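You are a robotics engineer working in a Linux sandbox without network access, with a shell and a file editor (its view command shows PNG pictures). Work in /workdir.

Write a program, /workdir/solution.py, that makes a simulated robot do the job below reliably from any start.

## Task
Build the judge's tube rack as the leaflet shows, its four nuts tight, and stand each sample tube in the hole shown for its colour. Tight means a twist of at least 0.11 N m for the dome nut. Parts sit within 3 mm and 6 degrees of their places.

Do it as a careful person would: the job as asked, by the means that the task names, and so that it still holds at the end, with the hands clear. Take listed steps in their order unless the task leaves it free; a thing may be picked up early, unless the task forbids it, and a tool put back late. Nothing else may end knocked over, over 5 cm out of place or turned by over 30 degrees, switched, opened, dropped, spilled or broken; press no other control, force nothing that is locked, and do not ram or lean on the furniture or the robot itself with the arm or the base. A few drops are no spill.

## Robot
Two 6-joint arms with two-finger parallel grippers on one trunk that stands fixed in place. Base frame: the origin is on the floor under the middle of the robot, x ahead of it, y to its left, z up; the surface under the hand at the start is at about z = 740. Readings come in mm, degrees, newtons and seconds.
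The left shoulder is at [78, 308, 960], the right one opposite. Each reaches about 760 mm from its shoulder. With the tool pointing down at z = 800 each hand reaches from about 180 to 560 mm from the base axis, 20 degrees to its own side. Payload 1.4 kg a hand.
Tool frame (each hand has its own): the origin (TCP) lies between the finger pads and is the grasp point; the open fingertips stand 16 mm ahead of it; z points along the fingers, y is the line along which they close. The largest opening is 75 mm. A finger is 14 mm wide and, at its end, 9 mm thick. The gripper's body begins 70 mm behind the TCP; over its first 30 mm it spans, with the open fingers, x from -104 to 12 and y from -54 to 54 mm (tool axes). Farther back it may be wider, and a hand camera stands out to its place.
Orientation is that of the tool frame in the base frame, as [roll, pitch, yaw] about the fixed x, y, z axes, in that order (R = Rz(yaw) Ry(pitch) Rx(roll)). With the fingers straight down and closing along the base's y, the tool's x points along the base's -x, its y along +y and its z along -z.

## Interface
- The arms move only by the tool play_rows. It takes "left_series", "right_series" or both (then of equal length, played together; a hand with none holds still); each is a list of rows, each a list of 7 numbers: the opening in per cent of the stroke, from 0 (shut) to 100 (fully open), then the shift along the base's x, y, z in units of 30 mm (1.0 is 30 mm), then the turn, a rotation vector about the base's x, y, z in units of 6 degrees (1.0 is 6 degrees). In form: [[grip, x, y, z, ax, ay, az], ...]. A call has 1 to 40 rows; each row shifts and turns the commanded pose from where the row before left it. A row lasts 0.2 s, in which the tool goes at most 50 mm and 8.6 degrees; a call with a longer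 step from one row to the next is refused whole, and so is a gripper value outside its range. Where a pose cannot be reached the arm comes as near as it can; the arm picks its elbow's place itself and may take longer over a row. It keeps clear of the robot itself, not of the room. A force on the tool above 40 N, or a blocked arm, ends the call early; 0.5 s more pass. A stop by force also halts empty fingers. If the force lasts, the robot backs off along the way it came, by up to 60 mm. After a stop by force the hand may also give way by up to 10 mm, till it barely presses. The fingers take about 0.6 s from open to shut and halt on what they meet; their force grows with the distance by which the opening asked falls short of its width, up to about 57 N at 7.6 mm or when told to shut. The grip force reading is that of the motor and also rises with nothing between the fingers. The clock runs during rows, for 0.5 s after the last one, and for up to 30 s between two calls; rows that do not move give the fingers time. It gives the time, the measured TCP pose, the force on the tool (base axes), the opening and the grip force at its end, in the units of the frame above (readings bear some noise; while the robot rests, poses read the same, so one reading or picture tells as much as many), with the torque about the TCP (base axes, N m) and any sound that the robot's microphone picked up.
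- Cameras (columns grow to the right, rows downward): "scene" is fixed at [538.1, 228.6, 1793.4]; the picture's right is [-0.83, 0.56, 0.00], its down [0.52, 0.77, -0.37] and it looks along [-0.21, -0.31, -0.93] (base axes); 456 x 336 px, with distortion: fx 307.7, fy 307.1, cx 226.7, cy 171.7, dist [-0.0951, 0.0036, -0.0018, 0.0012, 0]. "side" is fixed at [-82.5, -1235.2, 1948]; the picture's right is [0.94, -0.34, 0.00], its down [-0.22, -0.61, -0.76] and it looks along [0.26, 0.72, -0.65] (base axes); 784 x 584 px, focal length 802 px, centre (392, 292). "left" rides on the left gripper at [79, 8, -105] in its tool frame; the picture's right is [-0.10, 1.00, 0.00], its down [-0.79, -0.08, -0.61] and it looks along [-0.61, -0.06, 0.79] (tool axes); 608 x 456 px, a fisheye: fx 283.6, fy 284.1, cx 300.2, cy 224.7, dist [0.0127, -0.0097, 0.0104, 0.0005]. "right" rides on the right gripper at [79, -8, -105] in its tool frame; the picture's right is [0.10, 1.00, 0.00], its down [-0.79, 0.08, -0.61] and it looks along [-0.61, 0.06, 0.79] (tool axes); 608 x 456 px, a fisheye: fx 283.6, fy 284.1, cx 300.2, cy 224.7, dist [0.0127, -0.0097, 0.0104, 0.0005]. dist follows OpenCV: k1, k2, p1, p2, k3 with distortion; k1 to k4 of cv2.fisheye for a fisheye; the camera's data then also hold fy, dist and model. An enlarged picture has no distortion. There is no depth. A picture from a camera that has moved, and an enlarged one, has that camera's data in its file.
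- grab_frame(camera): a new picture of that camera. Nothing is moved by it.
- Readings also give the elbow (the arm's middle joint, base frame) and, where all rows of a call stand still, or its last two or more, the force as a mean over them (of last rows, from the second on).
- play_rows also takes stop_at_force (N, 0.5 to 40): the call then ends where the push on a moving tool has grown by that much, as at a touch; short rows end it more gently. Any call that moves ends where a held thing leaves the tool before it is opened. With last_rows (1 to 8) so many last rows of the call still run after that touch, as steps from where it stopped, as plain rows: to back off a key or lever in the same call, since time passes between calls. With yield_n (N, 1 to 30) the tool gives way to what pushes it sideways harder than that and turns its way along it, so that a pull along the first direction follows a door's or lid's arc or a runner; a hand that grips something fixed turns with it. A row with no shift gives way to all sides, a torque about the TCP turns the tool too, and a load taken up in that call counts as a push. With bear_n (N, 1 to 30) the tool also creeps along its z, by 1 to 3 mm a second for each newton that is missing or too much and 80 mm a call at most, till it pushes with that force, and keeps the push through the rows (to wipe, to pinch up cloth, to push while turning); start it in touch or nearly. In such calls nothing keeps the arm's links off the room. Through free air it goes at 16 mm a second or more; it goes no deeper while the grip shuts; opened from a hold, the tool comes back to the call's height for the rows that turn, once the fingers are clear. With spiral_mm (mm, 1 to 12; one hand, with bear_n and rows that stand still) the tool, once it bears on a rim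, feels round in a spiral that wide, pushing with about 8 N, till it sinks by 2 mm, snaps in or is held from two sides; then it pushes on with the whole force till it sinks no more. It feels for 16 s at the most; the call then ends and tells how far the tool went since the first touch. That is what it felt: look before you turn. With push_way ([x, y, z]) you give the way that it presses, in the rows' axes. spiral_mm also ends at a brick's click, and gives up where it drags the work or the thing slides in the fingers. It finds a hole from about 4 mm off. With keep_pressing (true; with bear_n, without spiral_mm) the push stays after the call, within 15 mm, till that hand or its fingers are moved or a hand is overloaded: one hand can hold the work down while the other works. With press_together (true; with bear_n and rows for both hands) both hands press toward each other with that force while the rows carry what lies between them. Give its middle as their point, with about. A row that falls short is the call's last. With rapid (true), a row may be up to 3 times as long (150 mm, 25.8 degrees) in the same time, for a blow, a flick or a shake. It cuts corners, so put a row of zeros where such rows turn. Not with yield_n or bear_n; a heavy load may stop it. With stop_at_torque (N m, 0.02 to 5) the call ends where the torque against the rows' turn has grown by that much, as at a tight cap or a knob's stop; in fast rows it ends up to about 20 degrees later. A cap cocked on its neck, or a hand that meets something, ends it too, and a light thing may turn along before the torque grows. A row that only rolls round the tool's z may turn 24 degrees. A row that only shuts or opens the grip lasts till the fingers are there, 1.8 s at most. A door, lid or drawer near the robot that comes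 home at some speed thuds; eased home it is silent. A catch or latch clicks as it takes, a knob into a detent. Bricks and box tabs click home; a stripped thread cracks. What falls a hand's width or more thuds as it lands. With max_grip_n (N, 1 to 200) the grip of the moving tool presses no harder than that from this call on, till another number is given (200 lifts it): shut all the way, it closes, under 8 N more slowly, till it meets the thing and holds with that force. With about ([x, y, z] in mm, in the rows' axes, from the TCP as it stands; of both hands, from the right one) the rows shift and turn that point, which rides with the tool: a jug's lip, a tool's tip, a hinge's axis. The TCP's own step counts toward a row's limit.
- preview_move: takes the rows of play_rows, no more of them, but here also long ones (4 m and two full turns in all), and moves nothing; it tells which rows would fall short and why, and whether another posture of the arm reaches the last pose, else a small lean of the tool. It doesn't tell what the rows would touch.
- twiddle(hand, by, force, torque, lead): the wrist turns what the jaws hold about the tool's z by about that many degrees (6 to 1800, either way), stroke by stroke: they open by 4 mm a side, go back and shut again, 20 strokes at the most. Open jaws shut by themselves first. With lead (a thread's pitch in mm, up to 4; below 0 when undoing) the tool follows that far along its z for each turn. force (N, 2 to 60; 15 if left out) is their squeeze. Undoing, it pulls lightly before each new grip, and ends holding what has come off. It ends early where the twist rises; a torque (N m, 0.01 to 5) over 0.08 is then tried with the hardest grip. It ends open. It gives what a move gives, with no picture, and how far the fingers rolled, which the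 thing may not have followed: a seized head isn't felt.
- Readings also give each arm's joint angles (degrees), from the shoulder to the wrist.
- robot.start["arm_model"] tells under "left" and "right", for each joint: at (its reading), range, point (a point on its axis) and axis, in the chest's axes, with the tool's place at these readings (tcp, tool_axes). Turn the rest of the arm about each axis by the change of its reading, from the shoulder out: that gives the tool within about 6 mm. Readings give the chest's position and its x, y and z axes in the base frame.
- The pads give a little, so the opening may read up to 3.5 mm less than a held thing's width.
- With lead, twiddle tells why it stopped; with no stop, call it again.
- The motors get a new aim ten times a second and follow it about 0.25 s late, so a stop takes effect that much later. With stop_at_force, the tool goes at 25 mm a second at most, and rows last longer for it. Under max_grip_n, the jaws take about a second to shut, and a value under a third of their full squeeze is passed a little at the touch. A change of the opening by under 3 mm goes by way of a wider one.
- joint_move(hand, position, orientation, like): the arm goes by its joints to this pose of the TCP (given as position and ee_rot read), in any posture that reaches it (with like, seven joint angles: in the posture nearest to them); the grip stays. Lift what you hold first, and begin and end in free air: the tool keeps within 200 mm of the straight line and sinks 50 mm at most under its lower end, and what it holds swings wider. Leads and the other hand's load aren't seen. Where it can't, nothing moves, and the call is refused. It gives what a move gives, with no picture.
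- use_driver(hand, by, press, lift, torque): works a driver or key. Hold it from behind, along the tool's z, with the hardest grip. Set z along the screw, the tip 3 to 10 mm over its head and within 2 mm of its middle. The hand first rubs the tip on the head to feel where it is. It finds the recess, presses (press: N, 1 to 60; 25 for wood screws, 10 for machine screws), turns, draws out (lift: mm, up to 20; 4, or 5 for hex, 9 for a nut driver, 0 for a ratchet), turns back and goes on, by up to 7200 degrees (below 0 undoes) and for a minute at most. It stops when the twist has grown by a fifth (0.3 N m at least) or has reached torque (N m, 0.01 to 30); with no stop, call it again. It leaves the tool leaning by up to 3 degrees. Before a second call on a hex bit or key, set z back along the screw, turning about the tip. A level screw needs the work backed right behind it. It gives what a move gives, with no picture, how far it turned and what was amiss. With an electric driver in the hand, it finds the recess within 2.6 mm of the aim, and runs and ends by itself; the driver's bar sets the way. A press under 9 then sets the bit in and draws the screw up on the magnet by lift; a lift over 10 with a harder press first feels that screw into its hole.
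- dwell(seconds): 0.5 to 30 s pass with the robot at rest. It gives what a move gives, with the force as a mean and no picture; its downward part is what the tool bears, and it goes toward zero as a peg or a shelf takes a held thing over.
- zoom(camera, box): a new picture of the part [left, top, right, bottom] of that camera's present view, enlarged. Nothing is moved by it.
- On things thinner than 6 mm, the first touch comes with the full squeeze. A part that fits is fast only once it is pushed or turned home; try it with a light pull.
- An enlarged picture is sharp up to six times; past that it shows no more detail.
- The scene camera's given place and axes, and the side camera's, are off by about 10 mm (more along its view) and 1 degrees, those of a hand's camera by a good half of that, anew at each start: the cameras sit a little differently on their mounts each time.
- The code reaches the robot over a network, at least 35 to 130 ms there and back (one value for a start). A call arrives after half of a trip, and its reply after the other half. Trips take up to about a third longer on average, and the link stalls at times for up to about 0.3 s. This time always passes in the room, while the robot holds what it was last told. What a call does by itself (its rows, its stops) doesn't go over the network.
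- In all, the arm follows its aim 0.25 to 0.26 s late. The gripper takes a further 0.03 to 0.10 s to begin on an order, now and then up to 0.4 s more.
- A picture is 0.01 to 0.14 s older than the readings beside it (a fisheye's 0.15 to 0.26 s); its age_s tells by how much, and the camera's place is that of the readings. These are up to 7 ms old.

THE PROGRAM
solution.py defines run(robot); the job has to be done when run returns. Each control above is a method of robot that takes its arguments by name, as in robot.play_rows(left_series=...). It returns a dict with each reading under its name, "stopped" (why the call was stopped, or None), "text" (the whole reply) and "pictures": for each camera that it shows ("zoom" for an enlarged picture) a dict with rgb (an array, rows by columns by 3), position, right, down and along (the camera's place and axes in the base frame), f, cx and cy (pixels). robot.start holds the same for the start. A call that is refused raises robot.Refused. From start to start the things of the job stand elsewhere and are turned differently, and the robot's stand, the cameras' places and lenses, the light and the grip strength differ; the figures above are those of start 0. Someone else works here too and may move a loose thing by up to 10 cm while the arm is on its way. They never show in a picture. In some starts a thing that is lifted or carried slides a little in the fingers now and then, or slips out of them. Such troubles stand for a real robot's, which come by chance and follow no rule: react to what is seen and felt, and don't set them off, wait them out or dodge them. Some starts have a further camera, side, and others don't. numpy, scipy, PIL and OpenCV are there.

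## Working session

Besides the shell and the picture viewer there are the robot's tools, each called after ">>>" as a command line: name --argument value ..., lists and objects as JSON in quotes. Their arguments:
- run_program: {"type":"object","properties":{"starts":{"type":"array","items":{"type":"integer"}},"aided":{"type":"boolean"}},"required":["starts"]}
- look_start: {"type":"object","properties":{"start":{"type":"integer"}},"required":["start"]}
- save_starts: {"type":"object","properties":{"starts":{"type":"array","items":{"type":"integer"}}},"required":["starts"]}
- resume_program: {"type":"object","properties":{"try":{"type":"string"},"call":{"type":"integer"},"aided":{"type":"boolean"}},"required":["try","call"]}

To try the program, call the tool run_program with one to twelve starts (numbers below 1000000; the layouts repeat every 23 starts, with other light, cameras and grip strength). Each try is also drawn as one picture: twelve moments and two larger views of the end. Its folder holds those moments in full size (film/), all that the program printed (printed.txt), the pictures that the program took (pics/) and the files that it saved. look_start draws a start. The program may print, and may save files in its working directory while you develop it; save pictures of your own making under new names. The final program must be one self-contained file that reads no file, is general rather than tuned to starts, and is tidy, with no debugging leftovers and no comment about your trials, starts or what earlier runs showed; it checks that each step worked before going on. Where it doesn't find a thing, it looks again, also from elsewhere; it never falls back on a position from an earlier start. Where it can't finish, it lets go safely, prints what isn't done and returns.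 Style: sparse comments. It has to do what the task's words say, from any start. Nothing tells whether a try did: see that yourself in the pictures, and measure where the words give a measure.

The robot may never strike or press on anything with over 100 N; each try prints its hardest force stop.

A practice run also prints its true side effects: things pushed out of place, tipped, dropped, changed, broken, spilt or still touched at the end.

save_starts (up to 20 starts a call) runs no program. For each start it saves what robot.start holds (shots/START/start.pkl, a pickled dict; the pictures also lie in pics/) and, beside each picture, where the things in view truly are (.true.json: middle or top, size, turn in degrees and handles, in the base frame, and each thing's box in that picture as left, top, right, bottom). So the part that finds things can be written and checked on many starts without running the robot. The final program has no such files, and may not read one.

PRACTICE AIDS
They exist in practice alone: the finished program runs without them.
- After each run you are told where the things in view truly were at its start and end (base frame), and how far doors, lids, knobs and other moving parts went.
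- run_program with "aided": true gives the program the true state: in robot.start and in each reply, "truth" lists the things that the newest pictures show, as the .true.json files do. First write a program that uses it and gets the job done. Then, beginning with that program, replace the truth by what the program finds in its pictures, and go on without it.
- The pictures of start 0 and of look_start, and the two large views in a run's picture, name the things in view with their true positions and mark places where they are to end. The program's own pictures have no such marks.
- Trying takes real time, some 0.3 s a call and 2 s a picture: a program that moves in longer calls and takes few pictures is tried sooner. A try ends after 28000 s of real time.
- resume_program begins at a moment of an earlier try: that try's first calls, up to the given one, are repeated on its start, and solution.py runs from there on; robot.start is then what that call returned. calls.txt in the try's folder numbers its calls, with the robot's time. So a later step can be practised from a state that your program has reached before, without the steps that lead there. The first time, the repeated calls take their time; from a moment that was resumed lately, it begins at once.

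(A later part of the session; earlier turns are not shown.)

```bash
cd /workdir && cat src/f_find.py src/g_scene.py
```

```text
# ---------------------------------------------------------------- finding things

CELL = 1.5
HUES = {"red": 0, "yellow": 50, "green": 112, "blue": 222}


def mosaic(pictures, plane):
    """The median of the pictures on a plane, with the table at a grey of 150, and how many show each spot."""
    layers, count = [], 0
    for picture in pictures:
        view, shown = overhead(picture, plane, CELL)
        view = cv2.multiply(view, (*150 / table_colour(picture), 0))
        view[~shown] = 255
        layers.append(view)
        count = count + shown
    layers = np.array(layers)
    layers.sort(0, kind="stable")
    return np.take_along_axis(layers, np.maximum(count - 1, 0)[None, ..., None] // 2, 0)[0] * (count > 0)[..., None], count


def map_values(view, points):
    return sample(view, ((np.asarray(points)[None, :, :2] - (MAP_X[0], MAP_Y[0])) / CELL - 0.5)[..., ::-1])[0]


def peaks(score, least, distance):
    """Yields the places of a map's peaks, the highest first."""
    score = score.copy()
    while score.max() > least:
        i, j = np.unravel_index(score.argmax(), score.shape)
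        yield on_map((i, j), CELL), score[i, j]
        cv2.circle(score, (int(j), int(i)), round(distance / CELL), float(least), -1)


def find_board(view):
    for pose, length, width in rectangles(cork_coloured(view), CELL, BOARD_TOP):
        if abs(length - 200) < 25 and abs(width - 150) < 25:
            return Thing("board", flat(pose[:3, 3], wrap(yaw_of(pose) + 90 * DEG, np.pi)))
    return None


def find_slabs(view, count):
    """The base, known by its white label, and the plates."""
    dark = np.clip((110 - view.max(2).astype(np.float32)) / 50, 0, 1) * (count > 1)
    offsets = grid(*[np.arange(-60, 61) * CELL] * 2, (0,))
    angles, scores = np.arange(0, 180, 5) * DEG, []
    for angle in angles:
        x, y, _ = abs(offsets @ turn(EZ * angle)).T
        inside, around = (x < 72) & (y < 27), (x < 88) & (y < 43) & ((x > 78) | (y > 33))
        scores.append(cv2.filter2D(dark, -1, np.float32(inside / inside.sum() - around / around.sum()).reshape(121, 121)))
    best, slabs = np.argmax(scores, 0).astype(np.float32), []
    for place, strength in itertools.islice(peaks(np.max(scores, 0), 0.6, 62), 3):
        pose = flat((*place, BASE_TOP), angles[round(best[tuple(np.int32((place - on_map((0, 0), CELL)) / CELL))])])
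        label = grid(np.arange(-26, 27, 2), np.arange(-41, -31), (0,))
        whites = [np.percentile(map_values(view, apply(pose, label * s)).min(1), 60) for s in (1, -1)]
        slabs.append((max(whites), pose @ flat((0, 0, 0), np.pi * np.argmax(whites))))
    return [Thing("base", pose) if white > 165 else Thing("plate", shifted(pose, EZ * (PLATE_TOP - BASE_TOP)))
            for white, pose in slabs]


def colour_maps(view):
    """For each cap colour, how surely each pixel has it."""
    hue, saturation, value = np.moveaxis(cv2.cvtColor(view.astype(np.float32), cv2.COLOR_RGB2HSV), 2, 0)
    strong = np.clip((saturation - 0.28) / 0.17, 0, 1) * (value > 45)
    return {name: strong * (abs(wrap(hue - HUES[name], 360)) < (10 if name == "yellow" else 15 if name == "red" else 35))
            for name in HUES}


def colour_scores(view):
    return {colour: cv2.GaussianBlur(likeness, (0, 0), 3.5 / CELL) - cv2.GaussianBlur(likeness, (0, 0), 14 / CELL)
            for colour, likeness in colour_maps(view).items()}


def find_leaflet(view):
    """The middle of the leaflet's foot, with x pointing away from the robot."""
    red, green, blue = cv2.split(cv2.blur(view.astype(np.float32), (3, 3)))
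    cream = np.clip((red - (green + blue) / 2 - 2) / 5, 0, 1) * (red < 1.25 * blue) * (green > 115)
    offsets = grid(np.arange(-45, 46) * CELL, np.arange(-145, 146) * CELL, (0,))
    best = (0.25, None)
    for angle in np.arange(-16, 17, 2) * DEG:
        x, y, _ = (offsets @ turn(EZ * angle)).T
        kernel = np.sign(x) * (abs(x) < 15) * (abs(y) < 212)
        score = cv2.filter2D(cream, -1, np.float32(kernel / np.sum(kernel > 0)).reshape(91, 291), borderType=cv2.BORDER_CONSTANT)
        score[:round(340 / CELL)] = 0
        for place, strength in itertools.islice(peaks(score, best[0], 1), 1):
            best = (strength, flat((*place, TABLE), angle))
    return best[1]


def read_map(pictures, leaflet):
    """The colour that the leaflet shows for each hole, or None."""
    plane = leaflet @ frame(R=turn(-EY * 66 * DEG)) @ frame((-200, 0, 0))
    scores = colour_scores(mosaic(pictures, plane)[0])
    dots = grid(np.arange(230, 285, 2), np.arange(-170, -60, 2), (0,))[:, None] + HOLES[:, [1, 0, 2]] * (1, -1, 0)
    values = np.array([map_values(score, dots.reshape(-1, 3)).reshape(-1, 6) for score in scores.values()])
    values = values[:, values.max(0).sum(1).argmax()]
    return [list(scores)[k] for k in values.argmax(0)] if values.max(0).min() > 0.25 else None


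def best_views(pictures, point, count, size=14):
    around = point + grid((-size, size), (-size, size), (0, 2 * size))
    showing = [p for p in pictures if p.shows(p.project(around)).all()]
    return sorted(showing, key=lambda p: norm(p.pose[:3, 3] - point))[:count]


def vote(pictures, pose, outline, reach):
    """Shifts an outline over the ground to where the pictures together bear it out best. Returns how well, and there."""
    if not pictures:
        return 0.0, pose
    shifts, total = grid(*[np.arange(-reach, reach + 0.1, 1.25)] * 2, (0,)), []
    for picture in pictures:
        rows = seen_from(picture, pose, outline)
        uv, normals = lay_over(picture, pose, rows)
        middle = apply(pose, rows[:, :3].mean(0))
        moved = uv + (picture.project(middle + shifts) - picture.project(middle))[:, None]
        blur = 0.8 if picture.lens is not None else max(1, round(0.4 * picture.scale(middle)))
        scores = agreement(picture.slopes(blur), moved, normals, rows[:, 9]).mean(1)
        total.append((scores + cv2.dilate(scores.reshape(round(len(shifts) ** 0.5), -1), np.ones((3, 3))).ravel()) / 2)
    total = np.sort(total, 0)[len(total) // 4:].mean(0)
    return total.max(), shifted(pose, shifts[total.argmax()])


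def find_tubes(pictures, leaflet):
    """Upright tubes, the surest first."""
    view, count = mosaic(pictures, level(TABLE + 116))
    tubes = []
    for colour, score in colour_scores(view).items():
        for place, strength in peaks(score * (count > 1), 0.4, 20):
            tube = Thing("tube", frame((*place, TABLE + 6)))
            views = [tube.channel(p) for p in best_views(pictures, tube.place + EZ * 95, 6)]
            if views and apply(inv(leaflet), tube.place)[0] < 0:
                tube.colour = colour
                tube.score, tube.pose = vote(views, tube.pose, tube.outline, 4)
                tubes.append(tube)
    return sorted(tubes, key=lambda tube: -tube.score)


def resting_poses(kind, lying):
    """The ways in which a small part can rest on the ground at the origin."""
    if not lying:
        return [flat((0, 0, 0), a * DEG) for a in (range(0, 60, 15) if kind == "nut" else (0,))]
    length, radius = SIZES[kind]
    side = frame((-length / 2, 0, radius), turn(EY * 90 * DEG) @ turn(EZ * 30 * DEG * (kind == "nut")))
    return [flat((0, 0, 0), a * DEG) @ side for a in range(0, 180 if kind in ("short", "long") else 360, 10 if kind == "long" else 20)]


def guesses(pictures, place, reach, lying):
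    """For each kind of small part, how well it would explain the pictures of a place, and in which pose."""
    return {kind: max((vote(pictures, shifted(pose, place), OUTLINES[kind], reach) for pose in resting_poses(kind, lying)),
                      key=lambda guess: guess[0]) for kind in ("short", "long", "nut")}


def dark_spots(view, allowed):
    grey = cv2.GaussianBlur(view.mean(2, dtype=np.float32), (0, 0), 1.0)
    around = cv2.morphologyEx(grey, cv2.MORPH_CLOSE, cv2.getStructuringElement(cv2.MORPH_ELLIPSE, (17, 17)))
    return list(itertools.islice(peaks(cv2.GaussianBlur((around - grey) * allowed, (0, 0), 2.2), 7, 13), 60))


def region(points):
    cells = (np.asarray(points)[:, :2] - (MAP_X[0], MAP_Y[0])) / CELL - 0.5
    shape = round(np.ptp(MAP_X) / CELL), round(np.ptp(MAP_Y) / CELL)
    return cv2.fillConvexPoly(np.zeros(shape, np.uint8), cv2.convexHull(np.int32(np.round(cells[:, ::-1]))), 1) > 0


def corners(pose, x, y):
    return apply(pose, grid((-x, x), (-y, y), (0,)))


def table_top(view):
    """Where the map shows the table's top."""
    plain = cv2.morphologyEx(np.uint8(abs(view - np.float32(156)).max(2) < 25), cv2.MORPH_OPEN, np.ones((9, 9)))
    contour = max(cv2.findContours(plain, cv2.RETR_EXTERNAL, cv2.CHAIN_APPROX_SIMPLE)[0], key=cv2.contourArea)
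    return region(on_map(contour[:, 0, ::-1], CELL))


def best_guess(guessed):
    """The kind that some guesses point to. A short spacer's outline also fits the foot of the other parts."""
    if guessed["long"][0] > max(0.44, guessed["short"][0] - 0.12):
        return "long"
    return "nut" if guessed["nut"][0] > guessed["short"][0] - 0.035 else "short"


def find_parts(pictures, table, board, covers):
    """What may be spacers and nuts, the surest first. covers holds the corners of all that hides the ground."""
    pictures = [copy.copy(picture) for picture in pictures]
    for picture in pictures:
        picture.free = picture.free.copy()
        for points in covers:
            if apply(inv(picture.pose), points)[:, 2].max() > 0:
                picture.hide(points)
    grounds = [(TABLE, table & ~region(corners(board.pose, 75, 100)) if board else table)]
    if board:
        pegs = np.any([region(corners(board.pose @ frame(peg), 6, 6)) for peg in PEGS], 0)
        grounds.append((BOARD_TOP, region(corners(board.pose, 73, 98)) & ~pegs))
    spots = []
    for z, allowed in grounds:
        view, count = mosaic(pictures, level(z + 1))
        view[count == 0] = 130
        spots += [(strength, np.r_[place, z]) for place, strength in dark_spots(view, allowed & (count > 0))]
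    parts = []
    for strength, place in sorted(spots, key=lambda spot: -spot[0]):
        views = best_views(pictures, place, 7, 4)
        if not views or any(norm((part.place - place)[:2]) < 17 and part.score > 0.6 for part in parts):
            continue
        if vote(views[:4], frame(place), OUTLINES["short"], 5)[0] + strength / 200 > 0.45:
            guessed = guesses(views, place, 5, False)
            part = Thing(best_guess(guessed), guessed[best_guess(guessed)][1])
            part.score = guessed[part.kind][0] + min(strength, 45) / 150 - 0.2 / len(views)
            parts.append(part)
    parts.sort(key=lambda part: -part.score)
    return [part for i, part in enumerate(parts) if all(norm(part.place - other.place) > 14 for other in parts[:i])]


# ---------------------------------------------------------------- the scene

STEPS = [("short", RODS), ("plate", [EZ * 18]), ("long", RODS + EZ * 18), ("plate", [EZ * 60]),
         ("nut", RODS + EZ * 60), ("tube", HOLES)]
SMALL = ("short", "long", "nut")


def crosses_slab(camera, points, z):
    """Whether the line of sight to each point meets a slab of the rack at that height, and whether before the point."""
    t = (z - camera[2]) / np.where(points[:, 2] == camera[2], 1e-6, points[:, 2] - camera[2])
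    hit = camera + t[:, None] * (points - camera)
    return (abs(hit[:, 0]) < 75) & (abs(hit[:, 1]) < 30) & (t > 0), t < 1


class Rack(Thing):
    """The base, with the parts built onto it posed in its own axes."""

    def __init__(self, pose):
        super().__init__("base", pose)
        self.parts = []

    @property
    def decks(self):
        return [0.0] + [part.place[2] for part in self.parts if part.kind == "plate"]

    def open_seats(self):
        """The kind of part that comes next, and the places that still lack one."""
        for kind, seats in STEPS:
            seats = [seat for seat in seats if not any(part.kind == kind and norm(part.place - seat) < 1 for part in self.parts)]
            if seats:
                return kind, sorted(seats, key=lambda seat: abs(seat[0]) * 10 - apply(self.pose, seat)[0])
        return None, []

    def bare_from(self, rod):
        return max([0] + [part.points[:, 2].max() for part in self.parts
                          if part.kind == "plate" or norm((part.place - rod)[:2]) < 1])

    def outline(self, camera):
        rows = [label_outline(camera)]
        rows += [side_edges(camera, rod, 2.45, self.bare_from(rod) + 2, ROD_TIP - 2, 0, 5) for rod in RODS
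                 if self.bare_from(rod) < ROD_TIP - 6]
        rows += [side_edges(camera, part.place, 6, 2, 36, 0, 6) for part in self.parts if part.kind == "long"]
        rows = np.vstack(rows)
        for z in self.decks[1:]:
            rows = rows[~np.all(crosses_slab(camera, rows[:, :3], z), 0)]
        for deck in self.decks:
            rim = moved_outline(lambda eye: slab_outline(SLAB, eye, 4 if deck else 8), frame(EZ * deck))(camera)
            rim = rim[(rim[:, 1] > -28) | (abs(rim[:, 0]) > 42) | (deck > 0)]
            for z in set(self.decks) - {deck}:
                rim = rim[~crosses_slab(camera, rim[:, :3], z)[0]]
            rows = np.vstack([rows, rim])
        return rows

    def raise_on(self, relief, without, spared):
        """Draws the rack into a relief, but for some of its parts and the rod at a spared place."""
        relief.block(corners(self.pose, 74, 29), BASE_TOP + self.decks[-1])
        relief.block(apply(self.pose, grid((-30, 30), (-43, -29), (0,))), BASE_TOP - 2)
        for rod in RODS:
            if spared is None or norm((rod - spared)[:2]) > 1:
                relief.post(apply(self.pose, rod), 2.5, BASE_TOP + ROD_TIP)
        for part in self.parts:
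            if part not in without:
                relief.block(apply(self.pose, part.points), BASE_TOP + part.points[:, 2].max())


class Scene:
    """What is known of the table."""

    def __init__(self):
        self.board = self.leaflet = self.rack = self.colours = self.table = None
        self.stand, self.block, self.loose, self.leads = [], [], [], []

    def wanted(self, kind):
        return COUNTS[kind] - sum(part.kind == kind for part in self.rack.parts)

    def ground(self, place):
        on_board = self.board and np.all(abs(apply(inv(self.board.pose), place)[:2]) < (75, 100))
        return BOARD_TOP if on_board else TABLE

    def relief(self, *without, spared=None):
        relief = Relief()
        if self.board:
            relief.block(corners(self.board.pose, 75, 100), BOARD_TOP)
            for peg in PEGS:
                relief.post(apply(self.board.pose, peg), 1.5, BOARD_TOP + 11)
        if self.leaflet is not None:
            for depth in range(0, 140, 7):
                relief.block(apply(self.leaflet, grid((depth - 2, 200), (-218, 218), (0,))), TABLE + 10 + 2.2 * depth)
        for points in self.stand + self.block + [thing.points for thing in self.loose if thing not in without]:
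            relief.block(points, points[:, 2].max())
        if self.rack and self.rack not in without:
            self.rack.raise_on(relief, without, spared)
        return relief

    def covers(self):
        """The corners of what hides the table."""
        hiding = [thing.points for thing in self.loose + [self.rack] if thing.kind in ("base", "plate", "tube")]
        hiding += [apply(self.rack.pose, part.points) for part in self.rack.parts]
        hiding += [apply(self.rack.pose, grid((-32, 32), (-45, -29), (-11, -2)))]
        return hiding + [np.vstack(pieces) for pieces in (self.stand, self.block) if pieces]

    def note_stand(self, plates):
        if len(plates) == 2 and abs(norm(plates[0].place - plates[1].place) - 90) < 8:
            middle = frame((plates[0].place + plates[1].place) / 2, plates[0].pose[:3, :3])
            self.stand = [apply(middle, grid(x, y, z)) for x, y, z in (
                ((-55, -41), (-83, 83), (-18, -4)), ((41, 55), (-83, 83), (-18, -4)), ((-41, 41), (-8, 8), (-18, -12)))]

    def note_block(self, tubes):
        if len(tubes) == 6:
            middle, sides, angle = cv2.minAreaRect(np.float32([tube.place[:2] for tube in tubes]))
            if max(sides) < 115:
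                x, y = np.array(sides) / 2 + 25
                self.block = [apply(flat((*middle, TABLE), angle * DEG), grid((-x, x), (-y, y), (0, 42)))]

    def take_in_slabs(self, pictures):
        """Finds the board, the base and the loose plates. Returns them."""
        view, count = mosaic(pictures, level(750))
        self.board = find_board(view) or self.board
        slabs = find_slabs(view, count)
        if self.rack and self.rack.parts:
            tops = find_slabs(*mosaic(pictures, level(BASE_TOP + self.rack.decks[-1] - 1)))
            trials = [flat((*top.place[:2], BASE_TOP), yaw_of(top.pose) + half) for top in tops for half in (0, np.pi)]
            votes = [vote(best_views(pictures, pose[:3, 3], 5), pose, self.rack.outline, 6) for pose in trials + [self.rack.pose]
                     if pose[:3, 0] @ self.rack.pose[:3, 0] > 0]
            self.rack.pose = max(votes, key=lambda v: v[0])[1]
        else:
            self.rack = next((Rack(slab.pose) for slab in slabs if slab.kind == "base"), None)
        if not self.rack:
            return []
        plates = [slab for slab in slabs if slab.kind == "plate" and norm(slab.place - self.rack.place) > 50]
        self.loose = plates[:self.wanted("plate")]
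        for plate in self.loose:
            heights = [frame((*plate.place[:2], z), plate.pose[:3, :3]) for z in (PLATE_TOP, self.ground(plate.place) + 4)]
            plate.pose = max((vote(best_views(pictures, plate.place, 6), pose, OUTLINES["slab"], 8) for pose in heights),
                             key=lambda v: v[0])[1]
        return [mark for mark in (self.board, self.rack) if mark] + self.loose

    def take_in_rest(self, pictures):
        view = mosaic(pictures, level(TABLE + 1))[0]
        if self.leaflet is None or self.colours is None:
            self.leaflet = find_leaflet(view)
            if self.leaflet is None:
                return
            self.colours = read_map(pictures, self.leaflet)
        self.note_stand(self.loose)
        tubes = [tube for tube in find_tubes(pictures, self.leaflet) if tube.score > 0.15
                 and np.any(abs(apply(inv(self.rack.pose), tube.place)[:2]) > (74, 29))][:self.wanted("tube")]
        self.note_block(tubes)
        self.loose += tubes
        self.table = table_top(view) & ~region(apply(self.leaflet, grid((-6, 300), (-220, 220), (0,))))
        parts = find_parts(pictures, self.table & ~region(corners(self.rack.pose, 76, 31)), self.board, self.covers())
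        count = sum(self.wanted(kind) for kind in SMALL)
        self.loose += parts[:count]
        self.leads = parts[count:count + 6]

    def on_table(self, points, margin):
        inside = cv2.distanceTransform(np.uint8(np.pad(self.table, 1)), cv2.DIST_L2, 3)[1:-1, 1:-1] * CELL
        return map_values(inside, points) > margin

    def complete(self):
        if not self.rack or not self.colours:
            return False
        found = [sum(thing.kind in kinds for thing in self.loose) for kinds in (("plate",), ("tube",), SMALL)]
        return found == [self.wanted("plate"), self.wanted("tube"), sum(map(self.wanted, SMALL))]
```

```bash
cd /workdir && cat src/h_plan.py
```

```text
# ---------------------------------------------------------------- choosing grasps

HALF_TURN = flat((0, 0, 0), np.pi)


class Hold:
    """A way of gripping a thing: the tool's pose in the thing's axes, and the thing's width between the fingers.

    A rough hold only serves to bring the thing nearer and to set it down as it was.
    """

    def __init__(self, point, axes, width, cost, force=25, pad=11, gaps=(18, 10), rough=False):
        self.tool = frame(point, axes) @ frame((0, 0, -pad))
        self.width, self.cost, self.force, self.gaps, self.rough = width, cost, force, gaps, rough

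    def poses(self, thing):
        """The poses in which the thing may be taken to be."""
        stretched = thing.kind == "nut" and not thing.lying and self.tool[2, 2] > -0.6
        return alike(Thing("short", thing.pose) if stretched else thing)


def pad_height(lean, pad=11):
    """How far the middle of the pads is above the fingers' lowest corner."""
    return (16 - pad) * np.cos(lean * DEG) + 6.7 * abs(np.sin(lean * DEG))


def base_holds():
    """By a rod, with the fingers closing toward the weight."""
    return [Hold(rod + EZ * 50, facing(np.arctan2(rod[1], rod[0]) + (side + skew) * DEG, lean * DEG), 5,
                 abs(skew) / 15 + abs(lean - 30) / 40, 60, 6, (24,))
            for rod in RODS for side in (90, -90) for skew in (0, -20, 20, -40, 40) for lean in (10, 30, 45)]


def plate_holds(depth):
    """Across its width, or by two of its large holes."""
    edges = [Hold((x, 0, pad_height(lean) - depth), facing(0, lean * DEG), 58, abs(lean) / 50 + abs(x) / 60, 40, gaps=(15,))
             for x in (0, -20) for lean in (-15, 0, 15, 30, 45)]
    return edges + [Hold((a + b) / 2, facing(np.arctan2(a[0] - b[0], b[1] - a[1]), lean * DEG), norm(a - b) - 18,
                         2.5 + abs(lean - 40) / 30 + 0.7 * (a[1] != b[1]), 40,
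                         16 + (6.7 * np.sin(lean * DEG) - min(depth, 6)) / np.cos(lean * DEG), (13,))
                    for a, b in itertools.permutations(HOLES, 2) if a[0] - b[0] == 32 and a[1] + b[1] <= 0
                    for lean in (20, 35, 45, 52)]


def standing_holds(kind):
    """From above, and leaning ever farther out. At the end of its reach the hand rolls, to lift its camera off the table."""
    width, low = 2 * SIZES[kind][1], {"short": 3, "long": 24, "nut": 1.5, "tube": 99}[kind]
    options = [(lean, low, 11) for lean in (0, 12, 25, 36, 46, 54, -15, -28)]
    options += {"short": [(57, 6.5, 13)], "nut": [(56.5, 5, 13)], "long": [(61.5, 24, 13), (64, 29, 14)], "tube": [(62, 99, 11)]}[kind]
    found = [Hold(EZ * (low + pad_height(lean, pad)), facing(0, lean * DEG), width, (lean / 45) ** 2 + pad - 11, pad=pad)
             for lean, low, pad in options]
    for (lean, roll), side in itertools.product(((58, 20), (60, 27), (61.5, 32), (63, 36), (64.3, 40), (66.5, 45)), (1, -1)):
        axes = facing(0, lean * DEG, side * roll * DEG)
        height = 0.3 + 18 * (kind == "long") - ((hand_points(width + 8) - EZ * 13.5) @ axes[2]).min()
        found += [Hold(EZ * height, axes, width, roll / 4, pad=13.5, gaps=(8,), rough=True)] * (kind != "tube")
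    return found


def lying_holds(kind):
    """Slanting along the part, so that it can be stood up, or else from its side or its ends."""
    (length, radius), along = SIZES[kind], {"short": 8, "long": 29, "nut": 6, "tube": 102}[kind]
    found = [Hold((-np.sign(lean) * (1 + pad_height(90 - abs(lean)) - radius), 0, along), facing(0, lean * DEG), 2 * radius, 1)
             for lean in (-50, -42, -35, 53, 60)]
    for lean, ends in itertools.product((0, 25, 42, 54), (0, 1)[:1 + (kind != "tube")]):
        for heading in (90, -90) if ends else (0, 180):
            axes = turn(EY * 90 * DEG) @ facing(heading * DEG, lean * DEG)
            found.append(Hold((1 + pad_height(lean) - radius, 0, length / 2 if ends else min(along, 0.65 * length)), axes,
                              length if ends else 2 * radius, 2 + ends + (lean / 45) ** 2, rough=True))
    return found


def holds(thing):
    if thing.kind == "base":
        return base_holds()
    if thing.kind == "plate":
        return plate_holds(7 if thing.place[2] > TABLE + 14 else 3.8)
    return lying_holds(thing.kind) if thing.lying else standing_holds(thing.kind)


def alike(thing):
    """The poses that look the same as a thing's own."""
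    if thing.kind == "base":
        return [thing.pose]
    if thing.kind == "plate":
        return [thing.pose, thing.pose @ HALF_TURN]
    if thing.lying:
        spin = np.arctan2(thing.pose[2, 1], thing.pose[2, 0])
        ends = [np.eye(4), frame(EZ * SIZES[thing.kind][0], turn(EX * np.pi))][:1 + (thing.kind in ("short", "long"))]
        return [thing.pose @ flat((0, 0, 0), spin + half) @ end for half in (0, np.pi) for end in ends]
    spins = [a + off for a in range(0, 360, 60) for off in (-12, 0, 12)] if thing.kind == "nut" else range(0, 360, 10)
    return [thing.pose @ flat((0, 0, 0), a * DEG) for a in spins]


class Stance:
    """A thing's pose with a hand on it, what that costs, and how far above its seat the hand has to stop."""

    def __init__(self, cost=np.inf, pose=None, opening=None, drop=0):
        self.cost, self.pose, self.opening, self.drop = cost, pose, opening, drop


def posture_cost(hand, M):
    q, short = hand.model.guess(M)
    room = joint_room(q) / DEG
    if short > -0.5 or room < 1:
        return np.inf, q
    shunned = sum(cost for other, cost in hand.shunned if abs(other - q).max() < 14 * DEG)
    return (max(0, 22 - room) / 14) ** 2 + max(0, 1 + short / 25) + 0.2 * norm(q[4:]) + shunned, q


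def best_stance(hand, tool, poses, relief, openings, drops=(0,), limit=np.inf):
    """The cheapest of a thing's poses for a hand whose tool has a given pose in the thing's axes."""
    best = Stance(limit)
    for (cost, q), pose in sorted(((posture_cost(hand, pose @ tool), pose) for pose in poses), key=lambda option: option[0][0]):
        for drop, (k, opening) in itertools.product(drops, enumerate(openings)):
            extra = cost + drop / 25 + 0.8 * k
            if extra >= best.cost:
                continue
            margin = clearance(hand, q, relief, opening, tool=shifted(pose @ tool, EZ * drop), close=True)
            total = extra + {14: 0, 6: 0.3, 2: 1.2, 0: 3, -1: np.inf}[margin]
            if total < best.cost and posture_cost(hand, shifted(pose @ tool, EZ * 75))[0] < 50:
                best = Stance(total, pose, opening, drop)
    return best if best.pose is not None else Stance()


class Goal:
    """Where a thing is to go: its pose, in the rack's axes if it goes there."""
    DROPS = {"short": (0, 15, 30, 45), "long": (0, 15), "tube": (1, 6, 12)}

    def __init__(self, scene, thing, pose, on_rack=False):
        self.scene, self.kind, self.local, self.on_rack = scene, thing.kind, pose, on_rack
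        self.drops = self.DROPS.get(self.kind, (0,)) if on_rack else (0, 2, 4)
        self.relief = scene.relief(thing, spared=pose[:3, 3] if on_rack else None)

    @property
    def pose(self):
        return self.scene.rack.pose @ self.local if self.on_rack else self.local

    def stance(self, hand, tool, width, lying=False, limit=np.inf):
        if lying:
            side = flat((0, 0, 0), np.pi) @ frame((SIZES[self.kind][0] / 2, 0, SIZES[self.kind][1]), turn(-EY * 90 * DEG))
            poses = [self.pose @ flat((0, 0, 0), a * DEG) @ side for a in range(0, 360, 15)]
        else:
            poses = alike(Thing("short" if self.kind == "nut" else self.kind, self.pose))
        return best_stance(hand, tool, poses, self.relief, [width + (20 if self.kind == "base" else 7)], self.drops, limit)


class Plan:
    def __init__(self, cost=np.inf, thing=None, hand=None, hold=None, pick=None, goal=None, end=None):
        self.cost, self.thing, self.hand, self.hold, self.pick, self.goal, self.end = cost, thing, hand, hold, pick, goal, end


def pickings(hands, thing, relief):
    """The ways of picking a thing up, the cheapest first."""
    found = []
    for hold, hand in itertools.product(holds(thing), hands):
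        if norm((thing.middle - hand.root)[:2]) < 800:
            pick = best_stance(hand, hold.tool, hold.poses(thing), relief, [hold.width + gap for gap in hold.gaps])
            if pick.pose is not None:
                found.append(Plan(hold.cost + 0.3 * hand.parked + pick.cost, thing, hand, hold, pick))
    return sorted(found, key=lambda plan: plan.cost)


def plan_move(picks, goal, limit=np.inf):
    """The best of some ways of picking a thing up, to take it to its goal in one move."""
    best = Plan(limit)
    for plan in picks:
        if plan.cost < best.cost and not (plan.hold.rough and goal.on_rack):
            end = goal.stance(plan.hand, plan.hold.tool, plan.hold.width, plan.hold.rough and plan.thing.lying, best.cost - plan.cost)
            if end.pose is not None:
                best = Plan(plan.cost + end.cost, plan.thing, plan.hand, plan.hold, plan.pick, goal, end)
    return best if best.hand else Plan()


@contextlib.contextmanager
def supposing(thing, pose):
    real, thing.pose = thing.pose, pose
    yield
    thing.pose = real


def spans(hands, points):
    """How far points are from each arm's shoulder, seen from above."""
    return np.array([norm((points - hand.root)[..., :2], axis=-1) for hand in hands])


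def spaced(poses, count, distance):
    """The first of some poses on the table that differ from each other."""
    chosen = []
    while len(poses) and len(chosen) < count:
        chosen.append(poses[0])
        poses = poses[norm(poses[:, :2, 3] - poses[0, :2, 3], axis=1) + 100 * norm(poses[:, :2, 0] - poses[0, :2, 0], axis=1) > distance]
    return chosen


def free_spots(scene, hands, thing):
    """Poses in which a thing could be set down on the table within easy reach, the best first."""
    spots, relief = grid(np.arange(250, 680, 15), np.arange(-450, 451, 15), (TABLE,)), scene.relief(thing)
    if thing.kind == "plate":
        poses = np.array([flat(spot + EZ * 4, a * DEG) for spot in spots[::2] for a in range(0, 180, 30)])
        room = relief.room(poses[:, None, :3, 3] + SLAB[::6, :3] @ poses[:, :3, :3].transpose(0, 2, 1)).min(1)
    else:
        poses = np.array([frame(spot) for spot in spots])
        room = relief.room(spots)
    places = poses[:, :3, 3]
    far = spans(hands, places)
    cost = np.maximum(75 - room, 0) / 15 + np.maximum(far.max(0) - 430, 0) / 60 + np.maximum(far.min(0) - 440, 0) / 30 \
        + np.maximum(320 - places[:, 0], 0) / 50
    usable = (room > (65 if thing.kind == "tube" else 24)) & scene.on_table(places, 100 if thing.kind == "plate" else 50)
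    return spaced(poses[usable][cost[usable].argsort()], 30, 60)


def site_costs(hands, relief, poses):
    """How awkward it would be to build the rack in each of some poses, and how much room it would have."""
    def placed(points):
        return poses[:, None, :3, 3] + points @ poses[:, :3, :3].transpose(0, 2, 1)
    rods = placed(RODS)
    far = spans(hands, rods)
    room = relief.room(placed(np.vstack([box_points((-74, -29, 0), (74, 29, 1), 20), grid((-30, 0, 30), (-43,), (0,))]))).min(1)
    tall = (relief.height(rods, 60) > TABLE + 80).mean(1)
    return (np.maximum(far.min(0).max(1) - 435, 0) / 14) ** 2 + np.maximum(far.max(0).mean(1) - 520, 0) / 45 + 2 * tall \
        + np.maximum(290 - rods[..., 0].min(1), 0) / 35 + np.maximum(50 - room, 0) / 25 + 0.7 * poses[:, 0, 0] ** 2, room


def plan_site(scene, hands):
    """A move of the base to where the hands can work on it much better, if there is one."""
    rack, relief = scene.rack, scene.relief(scene.rack)
    plates = [(plate, pickings(hands, plate, scene.relief(plate))) for plate in scene.loose if plate.kind == "plate"]

    def plates_cost(pose):
        with supposing(rack, pose):
            return sum(min(plan_move(picks, Goal(scene, plate, frame(EZ * 18), True)).cost, 9) for plate, picks in plates) / 2

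    poses = np.array([flat(place, a * DEG) for place in grid(np.arange(250, 500, 12), np.arange(-400, 401, 15), (BASE_TOP,))
                      for a in range(0, 360, 15)])
    costs, room = site_costs(hands, relief, poses)
    best = Plan(site_costs(hands, relief, rack.pose[None])[0][0] + plates_cost(rack.pose) - 1.5)
    usable = (room > 18) & scene.on_table(poses[:, :3, 3], 80) & (costs < best.cost)
    picks = pickings(hands, rack, relief)
    for pose in spaced(poses[usable][costs[usable].argsort()], 60, 50):
        cost = site_costs(hands, relief, pose[None])[0][0] + apart(pose, rack.pose)[1] / 2
        plan = plan_move(picks, Goal(scene, rack, pose), best.cost - cost)
        plan.cost += cost + (plates_cost(pose) if plan.hand else 0)
        best = plan if plan.cost < best.cost else best
    return best


def plan_detour(scene, hands, thing, picks, goal=None):
    """A move of a thing to a free spot, from where it is easier to take to its goal."""
    best = Plan()
    for rank, spot in enumerate(free_spots(scene, hands, thing)):
        plan = plan_move(picks, Goal(scene, thing, spot), best.cost - rank / 3)
        if plan.hand and goal:
            with supposing(thing, plan.end.pose):
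                plan.cost += min(plan_move(pickings(hands, thing, scene.relief(thing)), goal).cost, 30)
        plan.cost += rank / 3
        best = plan if plan.cost < best.cost else best
        if best.cost < picks[0].cost + 3 + rank / 2:
            break
    return best


def plan_part(scene, hands, pairs):
    """The best move toward getting one of some things onto its seat: straight there, or to a handier place first."""
    picks = {thing: pickings(hands, thing, scene.relief(thing)) for thing in dict(pairs)}
    best = Plan()
    for rank, (thing, seat) in enumerate(pairs):
        if best.cost < 5 and not np.array_equal(seat, pairs[rank - 1][1]):
            break
        plan = plan_move(picks[thing], Goal(scene, thing, frame(seat), True), best.cost)
        best = plan if plan.hand else best
    for thing, seat in dict(pairs[::-1]).items():
        if picks[thing] and picks[thing][0].cost + 4 < best.cost and (thing.kind != "tube" or thing.lying):
            plan = plan_detour(scene, hands, thing, picks[thing], Goal(scene, thing, frame(seat), True))
            plan.cost += 2.5
            best = plan if plan.cost < best.cost else best
    return best if best.hand else plan_clearing(scene, hands, [thing for thing in picks if not picks[thing]])


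def plan_clearing(scene, hands, things):
    """A move that takes a small part out of the way of one of some things."""
    for thing in things:
        others = sorted((other for other in scene.loose if other.kind in SMALL and other is not thing),
                        key=lambda other: norm(other.place - thing.place))
        for count, other in enumerate(others[:5], 1):
            cleared = copy.copy(scene)
            cleared.loose = [kept for kept in scene.loose if kept not in others[:count]]
            picks = pickings(hands, thing, cleared.relief(thing)) and pickings(hands, other, scene.relief(other))
            if picks:
                return plan_detour(scene, hands, other, picks)
    return Plan()


def plan_view(scene, hands, point):
    """A hand and a pose from which its camera sees a point from near by."""
    relief, options = scene.relief(), []
    for hand, heading, lean, height in itertools.product(hands, range(0, 360, 20), (0, 20, 40, 55), (75, 110, 150)):
        M = frame(point + EZ * height, facing(heading * DEG, lean * DEG)) @ frame((0, 0, -lean / 2))
        cost, q = posture_cost(hand, M)
        options.append((cost + lean / 40 + height / 40 + 0.3 * hand.parked, hand, M, q))
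    for cost, hand, M, q in sorted(options, key=lambda option: option[0]):
        sight = np.linspace(point + EZ * 12, apply(M, hand.model.mount[:3, 3]), 30)[4:]
        if cost < np.inf and clearance(hand, q, relief, 50, tool=M) == MARGINS[0] and relief.headroom(sight, 2) > 0:
            return hand, M
    raise Trouble("a place cannot be seen from near by")


NUT_GAP = 24


def nut_grip(foot, heading, height):
    """The tool over a nut's seat, with the fingertips at a height above it."""
    return frame(foot + EZ * (16 + height), facing(heading))


def plan_strokes(scene, hands, nut):
    """The hand that can best turn a nut, and the first and last heading of its swing."""
    foot = apply(scene.rack.pose, nut.place)
    relief, best = scene.relief(*[part for part in scene.rack.parts if part.kind == "nut"], spared=nut.place), (-np.inf, None, 0, 0)
    for hand in hands:
        ahead, run = np.arctan2(*(foot - hand.root)[1::-1]), []
        for heading in ahead + np.arange(110, -111, -10) * DEG:
            M = nut_grip(foot, heading, 3)
            cost, q = posture_cost(hand, M)
            free = cost < 3.5 and clearance(hand, q, relief, NUT_GAP, tool=M, close=True) >= 0
            run = (run + [(heading, cost)])[-19:] if free else []
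            worth = len(run) - 4 * np.mean([cost for _, cost in run] or [0])
            if len(run) > 6 and worth > best[0]:
                best = (worth, hand, run[0][0], run[-1][0])
    return best[1:]
```

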